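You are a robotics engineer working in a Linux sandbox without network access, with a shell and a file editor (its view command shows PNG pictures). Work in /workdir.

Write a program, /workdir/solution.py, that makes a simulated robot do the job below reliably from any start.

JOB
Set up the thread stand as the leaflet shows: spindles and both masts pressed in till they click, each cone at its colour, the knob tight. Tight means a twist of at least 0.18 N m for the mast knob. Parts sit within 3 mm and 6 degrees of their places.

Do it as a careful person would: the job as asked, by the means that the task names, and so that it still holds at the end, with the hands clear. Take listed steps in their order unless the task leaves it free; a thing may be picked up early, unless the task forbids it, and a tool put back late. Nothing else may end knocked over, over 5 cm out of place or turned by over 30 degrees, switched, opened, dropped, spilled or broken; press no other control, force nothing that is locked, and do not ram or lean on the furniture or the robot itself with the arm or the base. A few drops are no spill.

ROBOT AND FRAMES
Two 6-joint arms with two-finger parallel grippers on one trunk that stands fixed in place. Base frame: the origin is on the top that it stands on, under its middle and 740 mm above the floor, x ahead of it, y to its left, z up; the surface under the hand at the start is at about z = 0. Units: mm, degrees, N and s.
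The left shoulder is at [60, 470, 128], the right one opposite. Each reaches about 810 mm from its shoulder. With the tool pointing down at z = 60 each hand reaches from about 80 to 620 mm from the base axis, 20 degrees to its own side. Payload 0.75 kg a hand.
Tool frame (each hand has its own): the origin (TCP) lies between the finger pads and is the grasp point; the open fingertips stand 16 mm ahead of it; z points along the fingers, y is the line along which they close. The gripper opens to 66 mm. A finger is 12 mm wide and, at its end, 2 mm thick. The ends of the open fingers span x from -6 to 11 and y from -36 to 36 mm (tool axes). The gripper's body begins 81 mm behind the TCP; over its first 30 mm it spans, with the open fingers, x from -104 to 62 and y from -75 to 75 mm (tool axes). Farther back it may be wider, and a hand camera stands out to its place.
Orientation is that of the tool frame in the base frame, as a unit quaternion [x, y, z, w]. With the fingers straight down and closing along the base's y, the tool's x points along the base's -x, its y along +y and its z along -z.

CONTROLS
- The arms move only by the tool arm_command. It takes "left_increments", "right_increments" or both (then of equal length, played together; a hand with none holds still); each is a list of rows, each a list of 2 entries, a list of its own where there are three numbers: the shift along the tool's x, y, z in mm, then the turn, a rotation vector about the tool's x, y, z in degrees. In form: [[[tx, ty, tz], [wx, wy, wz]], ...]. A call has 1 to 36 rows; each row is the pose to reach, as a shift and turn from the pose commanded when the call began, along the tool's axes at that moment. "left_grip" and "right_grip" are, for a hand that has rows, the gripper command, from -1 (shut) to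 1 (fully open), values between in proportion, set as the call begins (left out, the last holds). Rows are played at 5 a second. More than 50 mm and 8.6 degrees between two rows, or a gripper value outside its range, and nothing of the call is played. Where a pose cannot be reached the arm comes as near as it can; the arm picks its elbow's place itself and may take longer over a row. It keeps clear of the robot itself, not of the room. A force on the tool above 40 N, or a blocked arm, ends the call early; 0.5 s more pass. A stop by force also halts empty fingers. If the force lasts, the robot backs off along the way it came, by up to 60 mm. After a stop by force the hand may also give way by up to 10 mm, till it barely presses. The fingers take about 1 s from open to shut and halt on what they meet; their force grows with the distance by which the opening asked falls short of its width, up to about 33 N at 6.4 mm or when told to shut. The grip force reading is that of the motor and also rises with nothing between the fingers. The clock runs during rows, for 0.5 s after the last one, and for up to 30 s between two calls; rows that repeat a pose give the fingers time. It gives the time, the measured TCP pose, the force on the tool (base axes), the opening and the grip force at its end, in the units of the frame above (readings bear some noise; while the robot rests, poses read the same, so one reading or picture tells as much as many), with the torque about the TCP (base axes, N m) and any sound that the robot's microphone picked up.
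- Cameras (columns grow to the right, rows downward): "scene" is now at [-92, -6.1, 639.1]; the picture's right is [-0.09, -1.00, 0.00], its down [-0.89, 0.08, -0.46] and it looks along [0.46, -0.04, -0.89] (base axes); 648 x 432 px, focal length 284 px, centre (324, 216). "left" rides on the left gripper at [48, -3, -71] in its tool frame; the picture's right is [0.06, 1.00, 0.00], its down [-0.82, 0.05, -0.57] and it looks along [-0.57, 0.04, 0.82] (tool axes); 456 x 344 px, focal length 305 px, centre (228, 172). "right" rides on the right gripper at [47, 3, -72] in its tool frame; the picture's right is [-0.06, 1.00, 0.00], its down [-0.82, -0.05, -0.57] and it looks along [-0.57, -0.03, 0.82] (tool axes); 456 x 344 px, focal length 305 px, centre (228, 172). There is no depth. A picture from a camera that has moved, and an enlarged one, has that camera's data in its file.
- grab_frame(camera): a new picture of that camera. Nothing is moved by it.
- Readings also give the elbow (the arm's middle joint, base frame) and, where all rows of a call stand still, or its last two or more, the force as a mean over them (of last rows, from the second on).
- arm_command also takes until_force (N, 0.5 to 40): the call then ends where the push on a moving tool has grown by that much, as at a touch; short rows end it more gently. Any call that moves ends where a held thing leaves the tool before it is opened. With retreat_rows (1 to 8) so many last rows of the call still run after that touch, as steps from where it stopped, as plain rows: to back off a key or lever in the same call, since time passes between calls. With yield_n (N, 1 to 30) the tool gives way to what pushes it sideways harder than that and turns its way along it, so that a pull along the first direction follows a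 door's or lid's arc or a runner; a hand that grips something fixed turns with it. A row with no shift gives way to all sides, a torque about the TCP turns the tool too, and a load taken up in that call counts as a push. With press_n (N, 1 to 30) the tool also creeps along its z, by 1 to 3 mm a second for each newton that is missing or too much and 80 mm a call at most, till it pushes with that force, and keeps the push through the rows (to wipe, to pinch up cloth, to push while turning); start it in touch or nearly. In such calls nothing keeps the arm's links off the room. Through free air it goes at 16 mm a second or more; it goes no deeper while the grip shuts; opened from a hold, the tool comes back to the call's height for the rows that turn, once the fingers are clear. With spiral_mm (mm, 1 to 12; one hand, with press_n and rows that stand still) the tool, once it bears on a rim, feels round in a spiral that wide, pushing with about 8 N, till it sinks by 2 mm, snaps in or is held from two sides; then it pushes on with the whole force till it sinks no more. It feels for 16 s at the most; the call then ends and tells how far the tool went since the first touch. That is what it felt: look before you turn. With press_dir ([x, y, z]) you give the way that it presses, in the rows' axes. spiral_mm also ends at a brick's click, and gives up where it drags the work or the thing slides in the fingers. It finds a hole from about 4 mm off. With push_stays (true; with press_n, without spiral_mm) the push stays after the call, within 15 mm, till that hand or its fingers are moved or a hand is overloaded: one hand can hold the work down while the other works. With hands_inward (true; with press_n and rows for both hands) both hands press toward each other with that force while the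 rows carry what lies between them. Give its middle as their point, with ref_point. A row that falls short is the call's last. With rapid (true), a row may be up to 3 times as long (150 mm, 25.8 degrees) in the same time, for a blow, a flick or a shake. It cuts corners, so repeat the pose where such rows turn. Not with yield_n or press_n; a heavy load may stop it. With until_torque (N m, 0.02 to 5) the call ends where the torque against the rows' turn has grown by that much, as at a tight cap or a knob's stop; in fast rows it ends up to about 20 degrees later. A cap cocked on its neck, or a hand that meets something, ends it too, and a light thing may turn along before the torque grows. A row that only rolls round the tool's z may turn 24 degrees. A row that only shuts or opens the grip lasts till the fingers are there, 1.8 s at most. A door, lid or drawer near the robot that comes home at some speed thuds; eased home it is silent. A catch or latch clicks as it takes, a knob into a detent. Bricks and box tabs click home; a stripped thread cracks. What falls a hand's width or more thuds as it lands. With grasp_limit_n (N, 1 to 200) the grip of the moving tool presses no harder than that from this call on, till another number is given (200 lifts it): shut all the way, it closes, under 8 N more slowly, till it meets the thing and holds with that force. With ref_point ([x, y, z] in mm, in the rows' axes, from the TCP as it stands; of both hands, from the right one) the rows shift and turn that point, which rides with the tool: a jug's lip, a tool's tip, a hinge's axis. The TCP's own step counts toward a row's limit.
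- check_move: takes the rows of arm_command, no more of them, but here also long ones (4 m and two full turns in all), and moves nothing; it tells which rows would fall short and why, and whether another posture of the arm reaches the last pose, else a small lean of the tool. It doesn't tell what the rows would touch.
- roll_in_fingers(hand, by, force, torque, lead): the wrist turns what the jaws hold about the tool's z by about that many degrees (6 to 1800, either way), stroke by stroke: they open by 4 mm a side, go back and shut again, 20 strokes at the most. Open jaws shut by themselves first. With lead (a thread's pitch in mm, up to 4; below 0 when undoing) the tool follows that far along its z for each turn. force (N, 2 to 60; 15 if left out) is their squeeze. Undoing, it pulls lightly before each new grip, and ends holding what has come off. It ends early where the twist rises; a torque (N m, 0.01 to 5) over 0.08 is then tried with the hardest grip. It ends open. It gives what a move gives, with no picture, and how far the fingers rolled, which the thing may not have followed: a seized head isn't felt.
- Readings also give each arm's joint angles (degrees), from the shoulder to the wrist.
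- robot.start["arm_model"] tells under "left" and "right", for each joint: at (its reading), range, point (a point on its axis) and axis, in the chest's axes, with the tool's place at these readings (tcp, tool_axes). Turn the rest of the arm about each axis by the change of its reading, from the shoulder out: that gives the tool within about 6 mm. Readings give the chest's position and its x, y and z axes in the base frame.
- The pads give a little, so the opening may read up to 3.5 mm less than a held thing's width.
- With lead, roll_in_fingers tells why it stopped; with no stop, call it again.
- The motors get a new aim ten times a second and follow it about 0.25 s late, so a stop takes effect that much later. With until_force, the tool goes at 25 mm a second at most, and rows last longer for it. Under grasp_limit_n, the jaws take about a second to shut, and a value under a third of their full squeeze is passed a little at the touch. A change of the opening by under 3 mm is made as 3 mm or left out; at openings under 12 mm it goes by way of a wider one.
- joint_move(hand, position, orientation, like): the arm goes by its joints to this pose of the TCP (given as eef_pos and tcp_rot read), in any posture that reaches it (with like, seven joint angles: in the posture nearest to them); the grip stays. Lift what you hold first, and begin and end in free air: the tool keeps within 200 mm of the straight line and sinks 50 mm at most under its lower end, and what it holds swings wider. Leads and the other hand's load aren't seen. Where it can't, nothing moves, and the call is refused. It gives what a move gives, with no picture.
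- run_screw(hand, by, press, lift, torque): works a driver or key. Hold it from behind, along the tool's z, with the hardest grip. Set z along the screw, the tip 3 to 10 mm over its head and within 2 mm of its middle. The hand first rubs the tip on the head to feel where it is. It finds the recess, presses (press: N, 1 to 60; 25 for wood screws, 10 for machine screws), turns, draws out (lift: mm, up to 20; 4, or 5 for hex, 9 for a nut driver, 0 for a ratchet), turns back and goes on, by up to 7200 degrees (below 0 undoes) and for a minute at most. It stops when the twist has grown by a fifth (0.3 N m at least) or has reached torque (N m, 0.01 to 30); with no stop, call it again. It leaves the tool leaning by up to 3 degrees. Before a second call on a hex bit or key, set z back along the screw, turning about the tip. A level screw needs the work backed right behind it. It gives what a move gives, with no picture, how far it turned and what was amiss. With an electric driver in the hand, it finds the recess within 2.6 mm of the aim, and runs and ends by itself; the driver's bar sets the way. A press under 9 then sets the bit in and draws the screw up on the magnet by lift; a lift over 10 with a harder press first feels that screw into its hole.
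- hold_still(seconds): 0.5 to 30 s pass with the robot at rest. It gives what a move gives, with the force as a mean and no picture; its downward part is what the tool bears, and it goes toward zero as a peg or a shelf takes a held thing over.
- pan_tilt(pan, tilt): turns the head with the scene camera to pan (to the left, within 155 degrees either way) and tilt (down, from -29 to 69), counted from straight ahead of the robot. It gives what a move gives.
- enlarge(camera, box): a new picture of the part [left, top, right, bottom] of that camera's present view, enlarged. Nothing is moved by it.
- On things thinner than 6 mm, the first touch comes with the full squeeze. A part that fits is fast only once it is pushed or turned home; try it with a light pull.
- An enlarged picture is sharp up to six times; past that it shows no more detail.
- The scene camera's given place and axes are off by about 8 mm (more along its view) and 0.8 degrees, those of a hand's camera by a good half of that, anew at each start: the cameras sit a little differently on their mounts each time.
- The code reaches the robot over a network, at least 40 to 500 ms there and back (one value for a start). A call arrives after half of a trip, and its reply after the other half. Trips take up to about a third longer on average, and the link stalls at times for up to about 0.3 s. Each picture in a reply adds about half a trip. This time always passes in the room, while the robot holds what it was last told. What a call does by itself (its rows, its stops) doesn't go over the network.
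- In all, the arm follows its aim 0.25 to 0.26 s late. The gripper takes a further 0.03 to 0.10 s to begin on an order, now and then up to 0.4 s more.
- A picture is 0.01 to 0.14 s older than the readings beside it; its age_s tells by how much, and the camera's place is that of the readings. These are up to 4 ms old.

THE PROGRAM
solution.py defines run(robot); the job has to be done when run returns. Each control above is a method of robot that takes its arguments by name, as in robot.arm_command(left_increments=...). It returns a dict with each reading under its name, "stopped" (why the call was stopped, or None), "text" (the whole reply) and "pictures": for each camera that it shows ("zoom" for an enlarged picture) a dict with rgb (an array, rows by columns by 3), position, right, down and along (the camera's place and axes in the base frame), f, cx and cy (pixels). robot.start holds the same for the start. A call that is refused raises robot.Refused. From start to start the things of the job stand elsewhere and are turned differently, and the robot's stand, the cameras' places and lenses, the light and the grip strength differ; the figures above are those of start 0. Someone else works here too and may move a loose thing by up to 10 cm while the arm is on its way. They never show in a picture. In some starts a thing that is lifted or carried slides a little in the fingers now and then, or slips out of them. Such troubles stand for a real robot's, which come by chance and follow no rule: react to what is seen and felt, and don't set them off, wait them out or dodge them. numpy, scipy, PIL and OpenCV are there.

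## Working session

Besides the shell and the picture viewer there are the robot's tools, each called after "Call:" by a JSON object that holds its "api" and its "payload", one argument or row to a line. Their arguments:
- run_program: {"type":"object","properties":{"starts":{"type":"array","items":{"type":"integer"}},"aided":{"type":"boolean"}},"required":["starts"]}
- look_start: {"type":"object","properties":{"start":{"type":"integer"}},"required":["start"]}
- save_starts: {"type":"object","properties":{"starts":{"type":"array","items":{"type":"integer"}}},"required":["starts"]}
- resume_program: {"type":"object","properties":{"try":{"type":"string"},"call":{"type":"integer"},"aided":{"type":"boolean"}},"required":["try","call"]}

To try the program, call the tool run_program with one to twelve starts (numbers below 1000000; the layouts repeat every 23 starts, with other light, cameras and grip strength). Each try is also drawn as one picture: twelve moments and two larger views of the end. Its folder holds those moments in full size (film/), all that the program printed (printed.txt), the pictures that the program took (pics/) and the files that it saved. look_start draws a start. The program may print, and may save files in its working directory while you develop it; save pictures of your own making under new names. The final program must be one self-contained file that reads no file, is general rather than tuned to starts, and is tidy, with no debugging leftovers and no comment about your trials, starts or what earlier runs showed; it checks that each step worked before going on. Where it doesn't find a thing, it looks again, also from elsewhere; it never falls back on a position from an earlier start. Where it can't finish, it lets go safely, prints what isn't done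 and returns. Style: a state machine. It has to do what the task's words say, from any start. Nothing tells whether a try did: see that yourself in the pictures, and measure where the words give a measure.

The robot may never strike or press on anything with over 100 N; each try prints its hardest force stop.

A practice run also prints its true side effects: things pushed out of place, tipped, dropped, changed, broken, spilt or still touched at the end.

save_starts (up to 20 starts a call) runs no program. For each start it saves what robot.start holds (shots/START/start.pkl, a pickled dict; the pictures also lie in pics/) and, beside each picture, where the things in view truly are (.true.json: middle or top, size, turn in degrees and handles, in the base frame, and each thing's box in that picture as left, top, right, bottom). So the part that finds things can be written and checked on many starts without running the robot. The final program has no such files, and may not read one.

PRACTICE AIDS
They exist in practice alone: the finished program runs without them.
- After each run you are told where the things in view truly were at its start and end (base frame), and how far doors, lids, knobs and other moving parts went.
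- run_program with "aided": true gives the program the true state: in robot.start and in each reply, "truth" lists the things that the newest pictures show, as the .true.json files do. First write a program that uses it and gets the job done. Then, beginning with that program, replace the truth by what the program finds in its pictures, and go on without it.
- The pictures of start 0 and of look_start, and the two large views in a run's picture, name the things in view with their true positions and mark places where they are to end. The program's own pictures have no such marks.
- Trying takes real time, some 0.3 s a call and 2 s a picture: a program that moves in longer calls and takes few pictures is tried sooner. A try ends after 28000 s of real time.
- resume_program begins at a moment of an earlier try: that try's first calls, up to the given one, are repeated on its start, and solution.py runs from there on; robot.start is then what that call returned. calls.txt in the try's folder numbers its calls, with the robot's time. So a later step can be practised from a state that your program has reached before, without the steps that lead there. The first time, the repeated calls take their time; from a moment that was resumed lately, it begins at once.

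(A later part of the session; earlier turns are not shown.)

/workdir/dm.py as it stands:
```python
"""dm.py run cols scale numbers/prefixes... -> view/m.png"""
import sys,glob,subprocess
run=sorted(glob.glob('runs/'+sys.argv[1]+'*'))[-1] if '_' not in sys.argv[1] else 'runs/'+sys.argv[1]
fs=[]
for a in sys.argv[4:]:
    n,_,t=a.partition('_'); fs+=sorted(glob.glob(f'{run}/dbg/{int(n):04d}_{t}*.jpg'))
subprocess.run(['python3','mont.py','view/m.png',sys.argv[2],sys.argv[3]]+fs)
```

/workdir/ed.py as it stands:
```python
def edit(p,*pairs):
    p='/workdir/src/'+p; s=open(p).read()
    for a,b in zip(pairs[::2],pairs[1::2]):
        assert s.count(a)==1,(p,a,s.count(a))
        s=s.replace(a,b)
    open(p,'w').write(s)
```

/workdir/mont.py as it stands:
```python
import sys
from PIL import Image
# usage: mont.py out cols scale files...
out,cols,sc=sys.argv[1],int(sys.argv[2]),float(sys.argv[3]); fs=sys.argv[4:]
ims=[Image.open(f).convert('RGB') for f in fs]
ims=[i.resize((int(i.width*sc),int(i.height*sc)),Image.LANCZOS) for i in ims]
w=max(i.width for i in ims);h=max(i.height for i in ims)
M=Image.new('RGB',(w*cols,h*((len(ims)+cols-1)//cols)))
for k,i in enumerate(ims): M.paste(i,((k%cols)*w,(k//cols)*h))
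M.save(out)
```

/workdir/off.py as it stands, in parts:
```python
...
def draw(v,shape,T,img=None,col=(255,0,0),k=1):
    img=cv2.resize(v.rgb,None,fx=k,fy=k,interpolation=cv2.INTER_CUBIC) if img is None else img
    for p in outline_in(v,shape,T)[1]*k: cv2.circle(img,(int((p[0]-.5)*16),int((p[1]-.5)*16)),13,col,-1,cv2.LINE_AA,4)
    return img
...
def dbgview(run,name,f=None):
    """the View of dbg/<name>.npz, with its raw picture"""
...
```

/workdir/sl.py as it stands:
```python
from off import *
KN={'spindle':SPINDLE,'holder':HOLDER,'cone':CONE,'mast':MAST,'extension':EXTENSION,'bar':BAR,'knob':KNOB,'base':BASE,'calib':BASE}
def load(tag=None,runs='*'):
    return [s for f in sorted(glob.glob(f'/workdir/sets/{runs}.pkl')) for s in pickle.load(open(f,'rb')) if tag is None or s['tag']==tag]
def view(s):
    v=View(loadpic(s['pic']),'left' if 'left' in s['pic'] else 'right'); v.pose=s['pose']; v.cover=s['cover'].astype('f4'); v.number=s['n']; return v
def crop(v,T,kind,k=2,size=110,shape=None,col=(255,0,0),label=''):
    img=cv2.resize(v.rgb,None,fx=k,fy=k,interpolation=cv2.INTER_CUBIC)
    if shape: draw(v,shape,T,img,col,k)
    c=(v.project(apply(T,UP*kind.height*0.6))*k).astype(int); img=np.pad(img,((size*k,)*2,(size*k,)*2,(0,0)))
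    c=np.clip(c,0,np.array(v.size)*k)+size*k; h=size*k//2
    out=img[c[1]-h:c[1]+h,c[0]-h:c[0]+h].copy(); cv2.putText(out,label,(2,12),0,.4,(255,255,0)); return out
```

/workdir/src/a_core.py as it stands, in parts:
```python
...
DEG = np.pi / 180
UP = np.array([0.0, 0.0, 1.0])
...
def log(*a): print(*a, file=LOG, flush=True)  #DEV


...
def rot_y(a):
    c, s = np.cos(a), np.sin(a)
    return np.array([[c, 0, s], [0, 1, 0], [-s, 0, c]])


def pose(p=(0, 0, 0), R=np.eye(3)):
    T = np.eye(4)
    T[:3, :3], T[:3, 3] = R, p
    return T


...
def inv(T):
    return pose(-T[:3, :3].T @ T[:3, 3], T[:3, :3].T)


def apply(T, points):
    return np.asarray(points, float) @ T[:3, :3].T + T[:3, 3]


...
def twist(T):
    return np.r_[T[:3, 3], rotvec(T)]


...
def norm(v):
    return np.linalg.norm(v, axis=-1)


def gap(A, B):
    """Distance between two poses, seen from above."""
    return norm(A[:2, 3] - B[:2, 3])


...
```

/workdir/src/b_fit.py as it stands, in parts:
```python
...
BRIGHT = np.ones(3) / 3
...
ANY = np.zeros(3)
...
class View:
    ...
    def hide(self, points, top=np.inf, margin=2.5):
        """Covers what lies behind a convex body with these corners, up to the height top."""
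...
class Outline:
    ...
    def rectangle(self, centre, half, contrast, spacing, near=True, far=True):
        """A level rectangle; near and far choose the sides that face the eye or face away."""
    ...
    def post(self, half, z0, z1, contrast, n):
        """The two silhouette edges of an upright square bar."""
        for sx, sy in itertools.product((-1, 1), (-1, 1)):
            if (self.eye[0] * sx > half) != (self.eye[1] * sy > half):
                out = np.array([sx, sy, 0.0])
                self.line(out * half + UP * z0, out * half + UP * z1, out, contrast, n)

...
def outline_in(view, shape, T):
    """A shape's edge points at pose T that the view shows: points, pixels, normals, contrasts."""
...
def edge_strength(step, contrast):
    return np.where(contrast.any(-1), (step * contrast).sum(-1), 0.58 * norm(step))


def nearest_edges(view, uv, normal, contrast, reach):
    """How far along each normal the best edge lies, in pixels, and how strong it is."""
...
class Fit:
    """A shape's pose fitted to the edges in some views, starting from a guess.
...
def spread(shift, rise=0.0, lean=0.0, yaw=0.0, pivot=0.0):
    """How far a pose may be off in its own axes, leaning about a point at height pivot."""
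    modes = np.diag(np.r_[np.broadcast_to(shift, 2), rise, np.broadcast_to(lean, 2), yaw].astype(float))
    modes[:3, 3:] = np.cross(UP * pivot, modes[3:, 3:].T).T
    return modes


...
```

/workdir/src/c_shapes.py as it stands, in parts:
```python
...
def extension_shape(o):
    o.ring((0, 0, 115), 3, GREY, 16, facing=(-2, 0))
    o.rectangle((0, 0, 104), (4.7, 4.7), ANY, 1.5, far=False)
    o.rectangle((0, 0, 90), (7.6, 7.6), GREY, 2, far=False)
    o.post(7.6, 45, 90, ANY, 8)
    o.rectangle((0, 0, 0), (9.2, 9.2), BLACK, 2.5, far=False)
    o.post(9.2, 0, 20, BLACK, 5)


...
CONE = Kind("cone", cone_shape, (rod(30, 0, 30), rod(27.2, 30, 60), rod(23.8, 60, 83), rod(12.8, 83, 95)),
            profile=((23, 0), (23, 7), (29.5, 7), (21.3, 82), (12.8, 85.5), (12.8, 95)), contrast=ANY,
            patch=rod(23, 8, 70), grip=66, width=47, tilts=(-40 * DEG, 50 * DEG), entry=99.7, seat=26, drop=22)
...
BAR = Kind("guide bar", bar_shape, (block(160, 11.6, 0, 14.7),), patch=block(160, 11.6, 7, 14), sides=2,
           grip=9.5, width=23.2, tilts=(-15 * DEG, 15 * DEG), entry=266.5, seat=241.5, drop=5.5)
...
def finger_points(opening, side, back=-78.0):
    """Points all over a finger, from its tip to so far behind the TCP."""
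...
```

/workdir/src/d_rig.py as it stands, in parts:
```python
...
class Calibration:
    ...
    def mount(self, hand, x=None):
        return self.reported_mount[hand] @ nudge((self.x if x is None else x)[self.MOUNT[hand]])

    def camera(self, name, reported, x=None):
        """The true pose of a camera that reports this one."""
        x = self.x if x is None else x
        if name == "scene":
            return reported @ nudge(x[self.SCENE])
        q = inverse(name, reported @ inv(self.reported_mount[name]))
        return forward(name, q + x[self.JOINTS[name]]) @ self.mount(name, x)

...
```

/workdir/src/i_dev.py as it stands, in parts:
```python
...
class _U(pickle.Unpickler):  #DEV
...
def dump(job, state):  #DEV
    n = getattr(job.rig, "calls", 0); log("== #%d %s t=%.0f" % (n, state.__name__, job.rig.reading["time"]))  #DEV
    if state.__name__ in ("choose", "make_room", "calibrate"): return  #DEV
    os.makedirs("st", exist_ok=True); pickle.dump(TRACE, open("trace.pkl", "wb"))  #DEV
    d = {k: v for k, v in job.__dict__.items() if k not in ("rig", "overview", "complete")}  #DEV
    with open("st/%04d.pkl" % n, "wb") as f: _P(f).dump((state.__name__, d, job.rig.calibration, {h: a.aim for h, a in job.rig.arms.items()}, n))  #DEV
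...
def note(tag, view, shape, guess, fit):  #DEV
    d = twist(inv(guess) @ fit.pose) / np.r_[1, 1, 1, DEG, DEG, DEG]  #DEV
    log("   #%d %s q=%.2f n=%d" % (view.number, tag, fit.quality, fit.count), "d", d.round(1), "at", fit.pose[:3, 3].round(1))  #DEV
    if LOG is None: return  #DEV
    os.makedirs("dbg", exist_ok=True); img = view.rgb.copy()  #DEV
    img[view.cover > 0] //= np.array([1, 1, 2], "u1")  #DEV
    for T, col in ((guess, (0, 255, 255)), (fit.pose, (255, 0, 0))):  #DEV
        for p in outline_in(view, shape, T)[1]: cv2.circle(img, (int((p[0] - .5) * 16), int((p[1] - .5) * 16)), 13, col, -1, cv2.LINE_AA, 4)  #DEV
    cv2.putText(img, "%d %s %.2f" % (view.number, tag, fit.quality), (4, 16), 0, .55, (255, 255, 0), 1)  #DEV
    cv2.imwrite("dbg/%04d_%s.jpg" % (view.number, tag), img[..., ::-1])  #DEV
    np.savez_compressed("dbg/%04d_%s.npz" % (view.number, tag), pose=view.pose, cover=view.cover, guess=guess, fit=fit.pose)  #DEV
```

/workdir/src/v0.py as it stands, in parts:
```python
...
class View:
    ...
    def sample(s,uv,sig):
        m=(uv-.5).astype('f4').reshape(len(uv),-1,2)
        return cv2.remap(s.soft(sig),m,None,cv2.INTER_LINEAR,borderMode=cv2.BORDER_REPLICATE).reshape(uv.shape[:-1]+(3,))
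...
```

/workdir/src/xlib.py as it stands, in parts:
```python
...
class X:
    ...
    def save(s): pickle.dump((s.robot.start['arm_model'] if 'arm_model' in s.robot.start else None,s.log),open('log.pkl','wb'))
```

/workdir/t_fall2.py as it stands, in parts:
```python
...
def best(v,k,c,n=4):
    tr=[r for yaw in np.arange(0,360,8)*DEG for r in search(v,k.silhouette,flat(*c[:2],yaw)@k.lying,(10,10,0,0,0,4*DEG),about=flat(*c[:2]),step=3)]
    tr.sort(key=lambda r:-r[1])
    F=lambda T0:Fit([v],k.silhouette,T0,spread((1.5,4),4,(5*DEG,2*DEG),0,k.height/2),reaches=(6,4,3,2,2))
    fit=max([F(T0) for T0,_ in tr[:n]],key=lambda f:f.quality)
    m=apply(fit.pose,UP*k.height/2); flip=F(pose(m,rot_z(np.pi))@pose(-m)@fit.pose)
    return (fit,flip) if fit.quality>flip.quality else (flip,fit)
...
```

View /workdir/view/m.png

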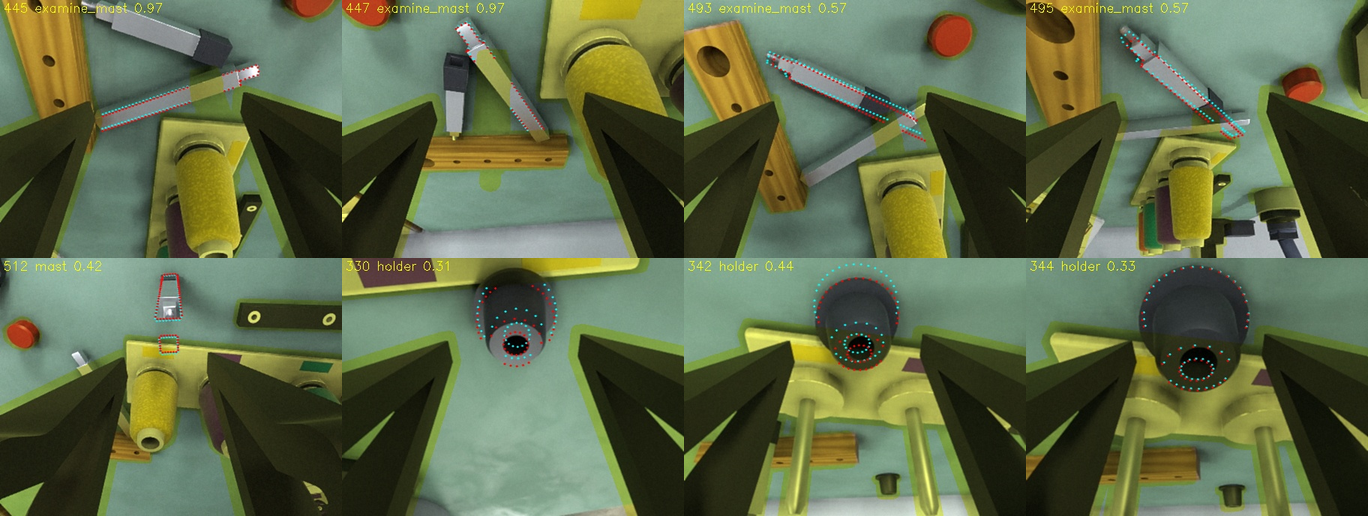

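```bash
cd /workdir && sed -n '/== #660 pick/,/== #729 replan/p' runs/036_start6/log.txt | cut -c1-120 | head -75; python3 dm.py 036_start6 4 0.75 643 645 698_held 709_held 742_held 755_held 769_held 806_held
```

```text
== #660 pick t=1212
pick mast extension [ 435. -330.    0.] lean 0 to 0.0 [ 306.3  -116.67  151.5 ] lean 0 right tilt 10 10 cost 0.1
   #662 extension q=0.90 n=39 d [-0.   1.9 -0.1 -0.  -0.  -1. ] at [ 435.  -328.1   -0.1]
      glide [-0.9  -0.1  -2.43] [-0.1  0.2  0.1] z 86.1 [-0.4, -0.9, 0.6]
   #664 extension q=0.70 n=41 d [-0.4 -0.1  0.1 -0.2  0.   1.1] at [ 434.5 -328.2    0. ]
      glide [-0.63 -0.01 -1.1 ] [-0.3  0.3 -0.2] z 81.3 [-0.8, -0.5, 1.4]
      glide [1.44 1.45 1.6 ] [ 0.2 -0.4  0.2] z 77.3 [1.2, 0.3, 1.4]
      glide [-0.03 -0.7  -0.56] [0.2 0.1 0.1] z 77.3 [0.1, 1.1, 1.4]
      opening 0 15.1 32.7
      held [ 1.02  0.89  1.01 -0.21 -0.19 -0.1 ]
      glide [-1.17 -0.85  0.28] [0.  0.1 0.1] z 96.3 [-0.5, -0.4, -3.0]
== #669 place t=1228
   #671 held_extension q=0.65 n=22 d [-0.7  0.6  6.3  0.3  0.5 -0. ] at [ 307.1 -115.5  189.8]
      glide [-0.22  0.94 -0.84] [-0.1  0.2 -0. ] z 249.0 [2.7, 4.2, 1.4]
      glide [-1.07  0.17  2.13] [ 0.1 -0.4 -0. ] z 243.0 [1.5, 3.6, 2.2]
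      glide [-1.58  0.46  0.4 ] [0.4 0.2 0. ] z 243.0 [-1.6, 0.7, 5.4]
      glide [-0.94  0.98  6.6 ] [ 1.  -0.2  0.2] z 236.4 [-1.4, 1.4, 16.8]
      glide [-1.    0.31 -1.34] [0.  0.4 0.1] z 239.0 [0.2, 2.8, 0.4]
      glide [-0.73 -0.95  1.94] [ 0.5 -0.2 -0. ] z 226.5 [0.8, 3.2, 3.0]
      glide [ 0.01 -0.04  6.87] [ 0.6 -0.5 -0. ] z 221.0 [-5.8, -3.9, 12.4]
      glide [-1.35 -0.01  4.03] [ 0.3 -0.3 -1.1] z 223.9 [-5.7, -2.1, 12.9]
      glide [0.48 0.18 4.1 ] [ 0.3 -0.4  0.8] z 223.9 [-3.1, 0.0, 8.9]
      glide [ 0.29 -1.06  3.76] [ 0.2 -0.1 -0.1] z 224.0 [-5.0, -3.3, 7.9]
      glide [-0.08  1.62  3.89] [ 0.3 -0.2  0.1] z 223.8 [-2.6, 0.1, 16.5]
      glide [ 1.58 -0.1  -2.22] [-0.6  0.1 -0.2] z 254.0 [-1.7, -2.9, -2.7]
   #684 held_extension q=0.68 n=23 d [-4.1  0.   1.6  0.1 -1.2 -0. ] at [ 304.3 -117.8  183.4]
      glide [-0.31  0.64  0.88] [-0.1 -0.2 -0.2] z 247.3 [-1.8, -2.6, -1.6]
      glide [0.76 0.37 3.18] [0.5 0.  0.5] z 241.3 [2.8, 2.9, 3.6]
      glide [ 0.06 -0.23  3.49] [ 0.7 -0.6 -0.4] z 241.3 [2.3, 3.4, 5.0]
      glide [0.64 0.68 6.28] [ 1.2 -0.9 -0.3] z 237.8 [0.7, 1.4, 18.9]
      glide [0.66 0.59 4.01] [ 1.2 -0.9 -0.3] z 240.1 [0.9, 2.2, 11.8]
      glide [-0.5   0.53  3.98] [ 1.  -0.5 -0.6] z 240.1 [-1.3, -2.7, 6.3]
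      glide [2.05 0.59 3.94] [ 1.1 -0.9 -0.5] z 240.1 [0.0, -0.2, 4.8]
      glide [0.42 0.41 6.87] [ 0.7 -0.8 -0. ] z 237.0 [3.1, 4.9, 18.8]
      glide [ 1.53 -0.58  4.11] [ 0.4 -0.5 -0.2] z 239.9 [0.0, -0.3, 11.5]
      glide [0.86 1.74 3.98] [ 0.7 -0.5  0.1] z 240.0 [5.0, 7.1, 19.8]
      glide [-2.01 -1.41 -8.84] [-1.1  1.  -0. ] z 252.3 [-2.0, -2.9, -2.6]
   #696 held_extension q=0.62 n=21 d [-1.3 -0.3  0.1 -0.1  1.1  0. ] at [ 303.7 -118.7  175.3]
      glide [ 0.96 -1.21  1.27] [-0.1  0.1  0.4] z 252.3 [0.4, 1.1, -1.6]
   #698 held_extension q=0.58 n=19 d [ 0.  -0.1 -0.1  0.   0.1  0. ] at [ 307.2 -118.1  185.2]
      glide [ 0.85  0.16 -0.11] [-0.   0.  -0.1] z 247.4 [2.6, 3.7, 1.6]
      glide [ 0.45 -0.14  2.79] [ 0.4 -0.4 -0.2] z 241.4 [2.3, 3.9, 5.0]
      glide [0.51 0.41 6.77] [ 1. -1. -0.] z 237.2 [0.9, 0.8, 16.9]
      glide [0.89 0.46 3.96] [ 0.7 -0.6 -0.1] z 240.0 [0.7, -2.0, 3.7]
      glide [ 0.68 -0.03  7.  ] [ 1.  -0.8 -0.1] z 236.9 [2.6, 2.5, 20.7]
      glide [-0.14  0.43  3.9 ] [ 0.5 -0.4 -0.6] z 239.9 [1.7, -0.7, 6.4]
      glide [1.5  0.19 3.99] [ 0.5 -0.9 -0.3] z 239.8 [4.1, 3.4, 14.4]
      glide [ 0.56 -1.43  4.  ] [ 0.4 -0.5 -0.5] z 239.8 [2.5, 2.2, 11.6]
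      glide [-0.27  1.    3.96] [ 0.5 -0.6 -0.2] z 239.8 [3.9, 6.2, 17.0]
      glide [-1.91 -0.49 -6.16] [-0.8  0.9 -0.2] z 252.4 [-2.1, -3.2, -2.7]
   #709 held_extension q=0.63 n=21 d [-0.6  0.2  0.3  0.1  0.4 -0. ] at [ 303.4 -117.8  178.2]
      glide [-0.03 -0.32 -0.1 ] [ 0.1 -0.3 -0.2] z 247.1 [3.2, 3.3, 1.8]
      glide [0.5  1.83 2.68] [ 0.3 -0.2  0.2] z 241.1 [-1.0, -1.9, 4.9]
      glide [-0.26  1.12  2.78] [ 0.4 -0.2  0.3] z 241.1 [2.7, 5.1, 4.0]
      glide [-0.49  0.24  7.02] [ 1.  -0.6  0.2] z 236.9 [2.0, 2.9, 6.0]
      glide [-0.39  0.14  3.81] [ 0.6 -0.2  0.1] z 239.9 [-2.1, -1.6, 3.6]
      glide [-0.11  0.43  6.87] [ 0.9 -0.6 -0.1] z 236.7 [-0.2, 2.0, 18.2]
      glide [-1.45  0.05  3.9 ] [ 0.7 -0.4 -0.3] z 239.6 [1.7, 4.1, 15.3]
      glide [1.67 0.52 4.07] [ 0.7 -0.3 -0.1] z 239.5 [0.9, -0.8, 7.6]
      glide [ 0.41 -0.34  3.84] [ 0.3 -0.3 -0. ] z 239.6 [0.8, 2.0, 13.0]
      glide [-0.01  2.04  4.07] [ 0.4 -0.2  0.2] z 239.4 [0.9, 3.8, 17.5]
      glide [-0.3  -0.05 -6.7 ] [-1.1  0.7 -0.2] z 252.1 [-1.5, -4.2, -2.5]
SETBACK place the mast extension does not go into its place
== #720 recover t=1299
      glide [-0.17  0.34  0.58] [0.  0.1 0.3] z 252.1 [-2.7, -3.8, -3.0]
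== #722 survey t=1301
   seen guide bar black [(0.9, [141.0, 114.0])]
   seen cone orange []
   seen cone teal []
   seen cone purple []
   seen cone yellow []
   seen cone holder black []
   seen knob red [(0.92, [354.0, -435.0])]
   seen mast extension black []
   seen spindle None []
```

View /workdir/view/m.png

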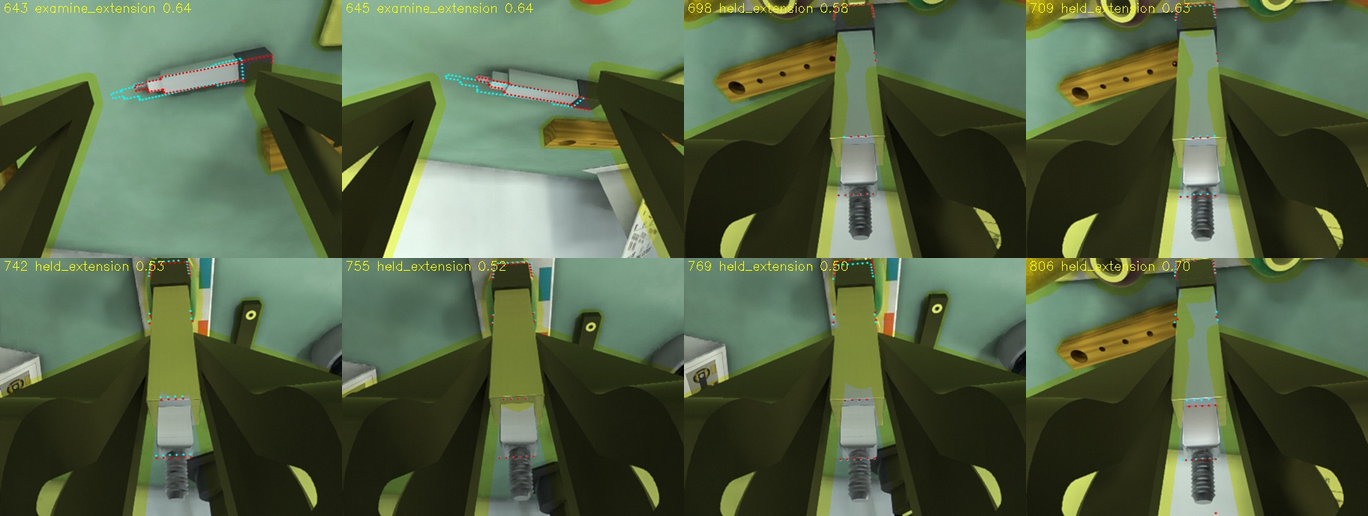

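```bash
cd /workdir && python3 - <<'E'
import re,glob,collections
import numpy as np
R=collections.defaultdict(list)
for f in sorted(glob.glob('runs/03[356]_*/log.txt')):
    first=False
    for l in open(f):
        if l.startswith('      held ['): first=True
        m=re.match(r'\s+#(\d+) held_(\w+) q=([\d.]+) n=(\d+) d \[(.*?)\]',l)
        if m and first:
            first=False
            R[m[2]].append((f.split('/')[1],int(m[1]),float(m[3]),int(m[4]),np.array(m[5].split(),float)))
for k,v in R.items():
    q=np.array([r[2] for r in v]); d=np.array([r[4] for r in v])
    print(k,len(v),'q pct',np.percentile(q,[0,10,50,90]).round(2),'n',np.median([r[3] for r in v]),'median d',np.median(d,0).round(1))
    for r in v:
        if np.abs(r[4][:3]).max()>3 or r[2]<0.5: print('    ',r[0],r[1],r[2],r[3],r[4])
E
ls runs/036_start6/pics | sed -n '1,3p'; cat runs/036_start6/calls.txt | sed -n '671,673p' | cut -c1-200
```

```text
bar 29 q pct [0.45 0.62 0.84 0.88] n 65.0 median d [-0.1  0.   0.1  0.   0.1  0.1]
     033_start7 644 0.45 28 [ 0.2  0.4  0.1 -0.   0.4  0.5]
extension 16 q pct [0.4  0.59 0.69 0.78] n 29.5 median d [ 0.3 -0.1 -0.  -0.  -0.4  0. ]
     035_start19 479 0.4 18 [ 0.4 -0.1 -0.5 -0.1 -0.5 -0. ]
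     036_start6 671 0.65 22 [-0.7  0.6  6.3  0.3  0.5 -0. ]
spindle 79 q pct [0.2  0.56 0.71 0.8 ] n 24.0 median d [-0.1  0.   0.   0.1 -0.1  0. ]
     033_start10 271 0.42 14 [-1.9 -0.  -2.2  0.1  1.2  0. ]
     033_start5 179 0.2 7 [-0.4 -0.1 -2.5  0.  -0.1  0. ]
     035_start19 150 0.38 10 [ 0.9 -0.2  0.1 -0.1 -0.7 -0. ]
     036_start4 366 0.49 20 [ 0.6  0.3  0.2  0.2 -0.4 -0. ]
     036_start6 225 0.37 10 [-0.5 -0.2 -0.1 -0.1  0.1 -0. ]
     036_start6 258 0.58 22 [ 2.3  0.2 -3.8 -0.2  1.4  0. ]
     036_start7 232 0.74 23 [ -1.5  -0.1 -10.6   0.1   1.4  -0. ]
     036_start7 260 0.49 19 [-0.6  0.2 -0.2  0.2  0.2  0. ]
holder 83 q pct [0.39 0.73 0.85 0.92] n 39.0 median d [ 0.  -0.2 -0.1  0.   0.   0. ]
     033_start2 229 0.94 47 [ 0.6 -1.  -3.4 -0.2 -0.5 -0. ]
     033_start5 344 0.44 16 [-0.7 -0.2  0.  -0.   0.4 -0. ]
     033_start8 334 0.39 16 [-0.4 -0.4 -0.  -0.2  0.5 -0. ]
     033_start9 225 0.89 42 [-0.6 -0.5 -4.2 -0.1 -0.1 -0. ]
     036_start4 463 0.4 14 [ 0.5 -0.4 -0.1 -0.2 -0.2 -0. ]
cone 77 q pct [0.12 0.55 0.74 0.88] n 63.0 median d [-0.2  0.  -0.1  0.   0.2  0. ]
     033_start10 416 0.26 24 [-0.5  0.3 -0.1  0.1  0.3 -0. ]
     033_start2 315 0.3 25 [ 1.   0.2  0.3  0.1 -0.5  0. ]
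     033_start5 408 0.81 68 [-1.6 -0.5 -8.1  0.   1.3 -0. ]
     033_start7 413 0.39 34 [ 0.9  0.7 -0.4  0.3 -0.7  0. ]
     033_start9 314 0.12 10 [-0.   0.   0.  -0.1 -0.   0. ]
     035_start3 331 0.32 28 [ 0.8  0.  -0.3  0.1 -0.5  0. ]
     035_start9 346 0.38 34 [ 1.4 -0.1  0.1  0.1 -1.1  0. ]
     036_start7 414 0.68 47 [-2.2  0.3 -4.9  0.   0.9  0. ]
mast 16 q pct [0.61 0.68 0.78 0.89] n 51.0 median d [ 1.   0.   0.  -0.  -0.4  0. ]
     033_start11 462 0.96 59 [ 1.3 -0.6 -3.1 -0.2 -0.4 -0. ]
knob 15 q pct [0.82 0.84 0.89 0.99] n 33.0 median d [-0.1 -0.2  0.   0.   0.2  0. ]
000_left.json
000_left.png
000_right.json
671 1234.1 s grab_frame
672 1235.9 s arm_command
673 1237.1 s arm_command
```

```bash
cd /workdir && df -h /workdir | tail -1; du -sh runs; ls runs/036_start6/pics | sed -n '400,404p'; cat runs/036_start6/pics/$(ls runs/036_start6/pics | grep right.json | tail -1); echo; cat off.py; cat t_held.py | head -40
```

```text
/dev/vda        252G  4.3G   77G   6% /
2.3G	runs
815_right.png
827_right.json
827_right.png
844_zoom.json
844_zoom.png
{"position": [280.7, -152.6, 369.9], "right": [-0.7832, 0.6209, -0.034], "down": [0.4767, 0.6346, 0.6083], "along": [0.3993, 0.4601, -0.793], "f": 305.3, "cx": 228.0, "cy": 172.0, "age_s": 0.028}
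"""offline: load the program's modules"""
import glob as _g
from tl import scatter,loadpic,save,pickle,glob,json,os
__name__='offline'
for _f in sorted(_g.glob('/workdir/src/[a-z]_*.py')): exec(compile(open(_f).read(),_f,'exec'))
def draw(v,shape,T,img=None,col=(255,0,0),k=1):
    img=cv2.resize(v.rgb,None,fx=k,fy=k,interpolation=cv2.INTER_CUBIC) if img is None else img
    for p in outline_in(v,shape,T)[1]*k: cv2.circle(img,(int((p[0]-.5)*16),int((p[1]-.5)*16)),13,col,-1,cv2.LINE_AA,4)
    return img
def start(s): return pickle.load(open(f'/workdir/shots/{s}/start.pkl','rb'))
def truth(s): return json.load(open(f'/workdir/shots/{s}/pics/000_scene.true.json'))['things']

def dbgview(run,name,f=None):
    """the View of dbg/<name>.npz, with its raw picture"""
    d=np.load(glob.glob(f'/workdir/runs/{run}/dbg/{name}*.npz')[0]); best=None
    for j in glob.glob(f'/workdir/runs/{run}/pics/*_[lr]*.json'):
        p=json.load(open(j)); e=np.linalg.norm(np.array(p['position'])-d['pose'][:3,3])
        if e<60:
            img=cv2.imread(glob.glob(f'/workdir/runs/{run}/dbg/{name}*.jpg')[0]); raw=cv2.imread(j.replace('.json','.png'))
            e=np.median(np.abs(img[...,1].astype(int)-raw[...,1]))+np.abs(img[...,1].astype(int)-raw[...,1]).mean()
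            if best is None or e<best[0]: best=(e,j)
    v=View(loadpic(best[1].replace('.json','.png')),'left' if 'left' in best[1] else 'right'); v.pose=d['pose']
    return v,d
import sys,time
from sl import *
def fit_held(view, kind, before):
    pivot = before @ pose(UP * kind.grip)
    loose = spread((0.9, 0.6), 0.9, (0.7 * DEG, (4 if kind is BAR else 1.5) * DEG), 0.01 * bool(kind.sides), kind.grip)
    stayed = Fit([view], kind.shape, before, loose, reaches=(8, 5, 3, 2, 2))
    if stayed.quality > 0.7: return stayed
    most = min(0.3 * kind.height + 3, 24)
    side = min(0.35 * kind.width, 15)
    starts = [before @ pose((x, 0, z)) @ pose(UP * kind.grip, rot_y(x * PITCH * DEG)) @ pose(-UP * kind.grip) for z in np.arange(4, -most, -2.5) for x in np.linspace(-side, side, 2 * int(side / 4) + 1)]
    loose = spread((1.5, 0.6), 1.5, (0.7 * DEG, (4 if kind is BAR else 2) * DEG), 0.01 * bool(kind.sides), kind.grip)
    fits = [Fit([view], kind.shape, T, loose, reaches=(8, 5, 3, 2, 2)) for T in starts]
    slid = max(fits, key=lambda fit: fit.quality)
    return slid if slid.quality > stayed.quality + 0.15 else stayed
PITCH=0.4
rng=np.random.default_rng(0); bad=[]
for tag in sys.argv[1:]:
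    kind=KN[tag]; S=[s for s in load('held_'+tag,'03[23]*') if not (s['run']=='033_start9' and s['n']>340) and not (s['run']=='033_start7' and 440<s['n']<500)]; G=pose(UP*kind.grip); res=[]; Q=[]; t=time.time()
    for s in S:
        v=view(s); f=fit_held(v,kind,s['guess']); d=twist(inv(s['guess']@G)@f.pose@G)/np.r_[1,1,1,DEG,DEG,DEG]; Q.append(f.quality)
        odd=f.quality<.42 or norm(d[:3])>3 or norm(d[3:])>3
        if odd:
            print(tag,s['run'][2:],s['n'],'q %.2f (%.2f)'%(f.quality,s['q']),d.round(1)+0)
            bad.append(crop(v,f.pose,kind,1,300,shape=kind.shape,label=f"{s['run'][2:]} {s['n']} q{f.quality:.2f}"))
        elif len(res)<25:
            side=0.25*kind.width*(kind is CONE); x=rng.uniform(-side,side)+rng.normal()*.7
            P=G@pose((x,0,rng.uniform(.1,.22)*min(kind.height,95)),rot_y((x*.4+rng.normal())*DEG))@inv(G)
            g=fit_held(v,kind,f.pose@P); e=twist(inv(f.pose)@g.pose)
            res.append((norm(e[:2]),abs(e[2]),g.quality))
    res=np.array(res); print(tag,len(S),'q pct',np.percentile(Q,[0,10,50]),'slid: foot err',np.percentile(res[:,0],[50,80,100]),'z',np.percentile(res[:,1],[50,80,100]),'%.1fs'%((time.time()-t)/(len(S)+len(res))))
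if bad: save('view/m.png',bad[:24],6)
```

```bash
cd /workdir && cat sl.py | head -30; python3 - <<'E'
from ed import edit
edit('i_dev.py','pose=view.pose, cover=view.cover, guess=guess, fit=fit.pose)','pose=view.pose, cover=view.cover, guess=guess, fit=fit.pose, rgb=view.rgb, f=view.f, centre=view.centre)')
E
cat > t_h2.py <<'E'
from off import *
ims=[]
for run,n in [('036_start6','0671_held'),('036_start0',None),('036_start7',None)]:
    fs=sorted(glob.glob(f'runs/{run}/dbg/*held_extension.npz')); name=n or os.path.basename(fs[0])[:-4]
    v,d=dbgview(run,name); v.cover=d['cover']
    img=cv2.resize(v.rgb,None,fx=2,fy=2,interpolation=cv2.INTER_CUBIC); img=(255*(img/255)**.7).astype('u1')
    m=cv2.resize((v.cover>0).astype('u1'),None,fx=2,fy=2,interpolation=cv2.INTER_NEAREST); cs,_=cv2.findContours(m,cv2.RETR_LIST,cv2.CHAIN_APPROX_SIMPLE); cv2.drawContours(img,cs,-1,(255,255,0),1)
    v.cover=np.full(v.cover.shape,-np.inf,'f4')
    draw(v,extension_shape,d['guess'],img,(0,255,255),2); draw(v,extension_shape,d['fit'],img,(255,0,0),2)
    ims.append(img[:,270:720])
cv2.imwrite('view/m.png',np.hstack(ims)[...,::-1])
E
python3 t_h2.py
```

```text
from off import *
KN={'spindle':SPINDLE,'holder':HOLDER,'cone':CONE,'mast':MAST,'extension':EXTENSION,'bar':BAR,'knob':KNOB,'base':BASE,'calib':BASE}
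def load(tag=None,runs='*'):
    return [s for f in sorted(glob.glob(f'/workdir/sets/{runs}.pkl')) for s in pickle.load(open(f,'rb')) if tag is None or s['tag']==tag]
def view(s):
    v=View(loadpic(s['pic']),'left' if 'left' in s['pic'] else 'right'); v.pose=s['pose']; v.cover=s['cover'].astype('f4'); v.number=s['n']; return v
def crop(v,T,kind,k=2,size=110,shape=None,col=(255,0,0),label=''):
    img=cv2.resize(v.rgb,None,fx=k,fy=k,interpolation=cv2.INTER_CUBIC)
    if shape: draw(v,shape,T,img,col,k)
    c=(v.project(apply(T,UP*kind.height*0.6))*k).astype(int); img=np.pad(img,((size*k,)*2,(size*k,)*2,(0,0)))
    c=np.clip(c,0,np.array(v.size)*k)+size*k; h=size*k//2
    out=img[c[1]-h:c[1]+h,c[0]-h:c[0]+h].copy(); cv2.putText(out,label,(2,12),0,.4,(255,255,0)); return out
```

View /workdir/view/m.png

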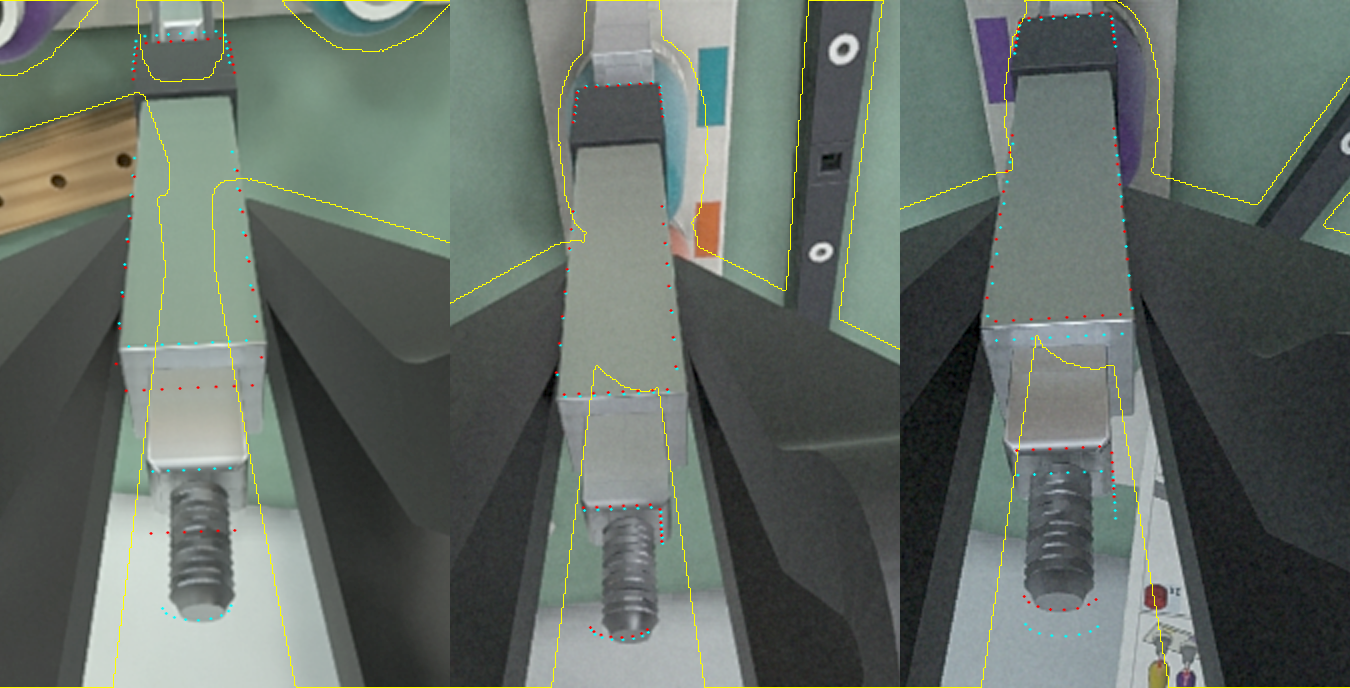

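```bash
cd /workdir && cat > mk2.py <<'E'
"""mk2.py RUNS : held-part sightings with raw picture, arm pose -> sets2/RUN.pkl"""
import sys,re
from off import *
os.makedirs('sets2',exist_ok=True)
for run in sorted(glob.glob('runs/'+sys.argv[1])):
    name=run.split('/')[1]; st=sorted(glob.glob(run+'/st/*.pkl'))[-1]; cal=_U(open(st,'rb')).load()[2]
    pics=sorted(glob.glob(run+'/pics/*_[lr]*.json')); info=[json.load(open(j)) for j in pics]
    hands=['left' if 'left' in os.path.basename(j) else 'right' for j in pics]
    poses=[cal.camera(h,View({**i,'rgb':np.zeros((2,2,3),'u1')},h).reported) for h,i in zip(hands,info)]
    out=[]
    for f in sorted(glob.glob(run+'/dbg/*.npz')):
        n,tag=os.path.basename(f)[:-4].split('_',1); d=np.load(f)
        if tag in('calib','fingers'): continue
        k=int(np.argmin([np.abs(P-d['pose']).sum()+.02*abs(int(os.path.basename(j).split('_')[0])-int(n)) for P,j in zip(poses,pics)]))
        if gap(poses[k],d['pose'])>3: continue
        out.append(dict(run=name,n=int(n),tag=tag,pic=os.path.abspath(pics[k][:-5]+'.png'),pose=d['pose'],cover=d['cover'].astype('f2'),guess=d['guess'],fit=d['fit'],tool=d['pose']@inv(cal.mount(hands[k]))))
    pickle.dump(out,open(f'sets2/{name}.pkl','wb')); print(name,len(out))
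E
python3 mk2.py '036*'
sed -i "s#/workdir/sets/#/workdir/sets2/#" sl.py
cat > t_h3.py <<'E'
from sl import *
# height of the sleeve's top edge
for s in load('held_extension')[:1]+[s for s in load('held_extension') if s['run']!='036_start6']+load('extension'):
    v=view(s); v.cover[:]=-np.inf; T=s['guess'] if s['n']==671 else s['fit']; best=[]
    for z in np.arange(17,28,.25):
        sh=lambda o:o.rectangle((0,0,z),(7.7,7.7),BRIGHT,2,far=False)
        _,uv,nm,c=outline_in(v,sh,T); best.append((edge_strength(v.sample(uv-nm,.8)-v.sample(uv+nm,.8),c).mean(),z))
    print(s['run'],s['n'],s['tag'],np.round(max(best),2))
E
python3 t_h3.py
```

```text
Traceback (most recent call last):
  File "/workdir/mk2.py", line 6, in <module>
    name=run.split('/')[1]; st=sorted(glob.glob(run+'/st/*.pkl'))[-1]; cal=_U(open(st,'rb')).load()[2]
                                                                           ^^
NameError: name '_U' is not defined
```

```bash
cd /workdir && sed -i 's/^from off import \*$/from off import *\nfrom off import _U/' mk2.py && python3 mk2.py '036*' && python3 t_h3.py
```

```text
036_start0 92
036_start1 32
036_start4 103
036_start5 52
036_start6 117
036_start7 96
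036_start0 609 held_extension [ 0.54 26.  ]
036_start0 609 held_extension [ 0.54 26.  ]
036_start7 602 held_extension [ 0.49 26.5 ]
036_start0 601 extension [ 0.37 26.5 ]
036_start0 603 extension [ 0.56 25.75]
036_start4 667 extension [ 0.47 27.5 ]
036_start4 669 extension [ 0.5  25.75]
036_start6 615 extension [ 0.28 27.75]
036_start6 617 extension [ 0.54 27.25]
036_start6 662 extension [ 0.44 27.75]
036_start6 664 extension [ 0.54 27.75]
036_start7 548 extension [ 0.47 27.25]
036_start7 550 extension [ 0.46 27.  ]Traceback (most recent call last):
  File "/workdir/t_h3.py", line 7, in <module>
    _,uv,nm,c=outline_in(v,sh,T); best.append((edge_strength(v.sample(uv-nm,.8)-v.sample(uv+nm,.8),c).mean(),z))
                                                             ~~~~~~~~^^^^^^^^^^
  File "/workdir/src/b_fit.py", line 86, in sample
    return sample(self.soft(sigma), uv)
  File "/workdir/src/b_fit.py", line 115, in sample
    values = cv2.remap(image, padded, None, cv2.INTER_LINEAR, borderMode=cv2.BORDER_REPLICATE)
cv2.error: OpenCV(4.12.0) /io/opencv/modules/imgproc/src/imgwarp.cpp:1703: error: (-215:Assertion failed) !_map1.empty() in function 'remap'
```

```bash
cd /workdir && python3 - <<'E'
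from ed import edit
edit('c_shapes.py','''    o.post(7.6, 45, 90, ANY, 8)
''','''    o.post(7.6, 45, 90, ANY, 8)
    o.rectangle((0, 0, 26.4), (7.7, 7.7), BRIGHT, 2, far=False)
''')
E
cat > t_held.py <<'E'
import sys,time
from sl import *
def fit_held(view, kind, before):
    def fit_from(x, z, slack):
        guess = before @ pose((x, 0, z + kind.grip), rot_y(0.4 * DEG * x)) @ pose(-UP * kind.grip)
        pitch = 4 * DEG if kind is BAR else (0.8 + 0.8 * slack) * DEG
        loose = spread((slack, 0.6), slack, (0.7 * DEG, pitch), 0.01 * bool(kind.sides), kind.grip)
        return Fit([view], kind.shape, guess, loose, reaches=(8, 5, 3, 2, 2))
    fit = fit_from(0, 0, 0.9)
    if fit.quality < GOOD:
        across, down = min(0.35 * kind.width, 15), min(0.3 * kind.height + 3, 24)
        slides = itertools.product(np.linspace(-across, across, 2 * int(across / 4) + 1), np.arange(6.5, -down, -2.5))
        slid = max((fit_from(x, z, 1.5) for x, z in slides), key=lambda fit: fit.quality)
        fit = slid if slid.quality > fit.quality + BETTER else fit
    return fit
rng=np.random.default_rng(0); bad=[]; GOOD,BETTER=0.7,0.15
SPARE=float(sys.argv[1])
for tag in sys.argv[2:]:
    kind=KN[tag]; S=load('held_'+tag); G=pose(UP*kind.grip); res=[]; Q=[]; t=time.time(); last=None
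    for s in S:
        if last and last['run']==s['run'] and s['n']-last['n']<14 : last=s; continue
        last=s
        v=view(s); v.cover[:]=-np.inf
        for side in (-1,1): v.hide(apply(s['tool'],finger_points(kind.width-.5+SPARE,side,back=-60)),margin=1.0)
        f=fit_held(v,kind,s['guess']); d=twist(inv(s['guess']@G)@f.pose@G)/np.r_[1,1,1,DEG,DEG,DEG]; Q.append(f.quality)
        odd=f.quality<.5 or norm(d[:3])>3 or norm(d[3:])>3
        if odd:
            print('  ',tag,s['run'][2:],s['n'],'q %.2f n %d'%(f.quality,f.count),d.round(1)+0)
            bad.append(crop(v,f.pose,kind,1,340,shape=kind.shape,label=f"{s['run'][2:]} {s['n']} q{f.quality:.2f}"))
        elif len(res)<24:
          for _ in range(1+2*(len(S)<30)):
            side=0.25*kind.width*(kind is CONE); x=rng.uniform(-side,side)+rng.normal()*.7
            P=G@pose((x,0,rng.uniform(.03,.22)*min(kind.height,95)),rot_y((x*.4+rng.normal())*DEG))@inv(G)
            g=fit_held(v,kind,f.pose@P); e=twist(inv(f.pose)@g.pose)
            res.append((norm(e[:2]),abs(e[2]),g.quality))
    res=np.array(res); print(tag,len(Q),'q pct',np.percentile(Q,[0,10,50]),'slid: foot err',np.percentile(res[:,0],[50,80,100]),'z',np.percentile(res[:,1],[50,80,100]),'%.1fs'%((time.time()-t)/(len(S)+len(res))))
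if bad: save('view/m.png',bad[:12],4)
E
(python3 t_held.py 0 spindle extension mast cone holder > u1.txt &  python3 t_held.py 6 spindle extension mast cone holder > u2.txt; wait); cat u1.txt; echo; cat u2.txt
```

```text
   spindle 6_start4 366 q 0.47 n 20 [ 0.2  0.   0.2  0.2 -0.4  0. ]
   spindle 6_start6 225 q 0.34 n 10 [-0.3 -0.1 -0.1 -0.1  0.1  0. ]
   spindle 6_start6 258 q 0.51 n 20 [ 3.9  0.6 -3.8 -0.3  1.5  0. ]
   spindle 6_start7 232 q 0.68 n 24 [  0.1  -0.1 -10.6   0.1   1.4   0. ]
   spindle 6_start7 260 q 0.64 n 24 [-4.1  0.1  3.2  0.3 -2.6  0. ]
spindle 23 q pct [0.34 0.52 0.65] slid: foot err [0.42 1.24 2.57] z [0.77 2.29 3.63] 0.1s
   extension 6_start6 806 q 0.71 n 33 [ 4.8  0.2 -5.8  0.1  2.5  0.1]
extension 6 q pct [0.61 0.61 0.66] slid: foot err [0.49 1.6  2.84] z [2.6  6.61 8.98] 0.1s
mast 4 q pct [0.79 0.79 0.82] slid: foot err [0.05 0.07 5.07] z [0.19 0.51 1.16] 0.1s
   cone 6_start4 529 q 0.72 n 64 [-0.7  1.2 -2.8 -0.1  1.2  0. ]
   cone 6_start7 414 q 0.67 n 48 [-0.8  0.3 -3.9  0.   0.5  0. ]
cone 19 q pct [0.53 0.6  0.72] slid: foot err [1.27 1.55 3.1 ] z [0.32 0.78 2.04] 0.4s
   holder 6_start4 463 q 0.39 n 14 [ 0.5 -0.3 -0.1 -0.2 -0.2  0. ]
holder 22 q pct [0.39 0.72 0.8 ] slid: foot err [0.07 0.13 0.3 ] z [0.23 1.1  1.24] 0.1s

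   spindle 6_start4 366 q 0.40 n 23 [ 0.2  0.   0.2  0.2 -0.3  0. ]
   spindle 6_start6 225 q 0.31 n 14 [-0.3  0.  -0.1 -0.1  0.1  0. ]
   spindle 6_start7 232 q 0.69 n 35 [  0.   -0.2 -10.5   0.2   1.3   0. ]
spindle 23 q pct [0.31 0.52 0.65] slid: foot err [0.71 0.99 2.43] z [1.57 2.73 3.16] 0.1s
   extension 6_start7 602 q 0.65 n 34 [ 0.5 -0.1 -3.  -0.2  0.1  0. ]
extension 6 q pct [0.58 0.59 0.63] slid: foot err [0.31 0.8  2.02] z [1.62 5.   6.5 ] 0.1s
mast 4 q pct [0.82 0.82 0.84] slid: foot err [0.06 0.13 5.07] z [0.14 0.31 0.6 ] 0.2s
   cone 6_start4 529 q 0.72 n 65 [-0.6  1.2 -2.8 -0.1  1.2  0. ]
   cone 6_start7 414 q 0.69 n 57 [-1.3  0.2 -4.9  0.   0.7  0. ]
cone 19 q pct [0.55 0.59 0.72] slid: foot err [0.39 1.67 4.51] z [ 0.4   0.66 12.17] 0.5s
   holder 6_start4 463 q 0.40 n 15 [ 0.5 -0.3  0.  -0.2 -0.1  0. ]
holder 22 q pct [0.4  0.71 0.79] slid: foot err [0.08 0.15 0.31] z [0.49 1.04 1.14] 0.1s
```

```bash
cd /workdir && cat > t_h4.py <<'E'
from sl import *
ims=[]
S=[s for s in load('held_extension') if s['n'] in(671,609,602)][-3:]+[s for s in load('held_spindle') if (s['run'][-1],s['n']) in (('4',366),('6',225),('7',232))]
for s in S:
    kind=KN[s['tag'][5:]]; v=view(s); v.cover[:]=-np.inf
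    for side in (-1,1): v.hide(apply(s['tool'],finger_points(kind.width+5.5,side,back=-60)),margin=1.0)
    T=s['guess'] if s['n']==671 else s['fit']
    T=Fit([v],kind.shape,T,spread((.9,.6),.9,(.7*DEG,1.5*DEG),0.01*bool(kind.sides),kind.grip),(8,5,3,2,2)).pose
    img=cv2.resize(v.rgb,None,fx=2,fy=2,interpolation=cv2.INTER_CUBIC); img=(255*(img/255)**.7).astype('u1')
    _,uv,nm,c=outline_in(v,kind.shape,T); off,st=nearest_edges(v,uv,nm,c,2)
    for p,o,t in zip(uv*2,off,st): cv2.circle(img,(int(p[0]),int(p[1])),2,(255,0,0) if t<.03 else (255,0,255) if abs(o)>1.2 else (255,255,0) if t<.12 else (0,255,0),-1)
    u=int(uv[:,0].mean()*2); ims.append(img[:,u-115:u+115])
cv2.imwrite('view/m.png',np.hstack(ims)[...,::-1])
E
python3 t_h4.py
```

```text
(no output)
```

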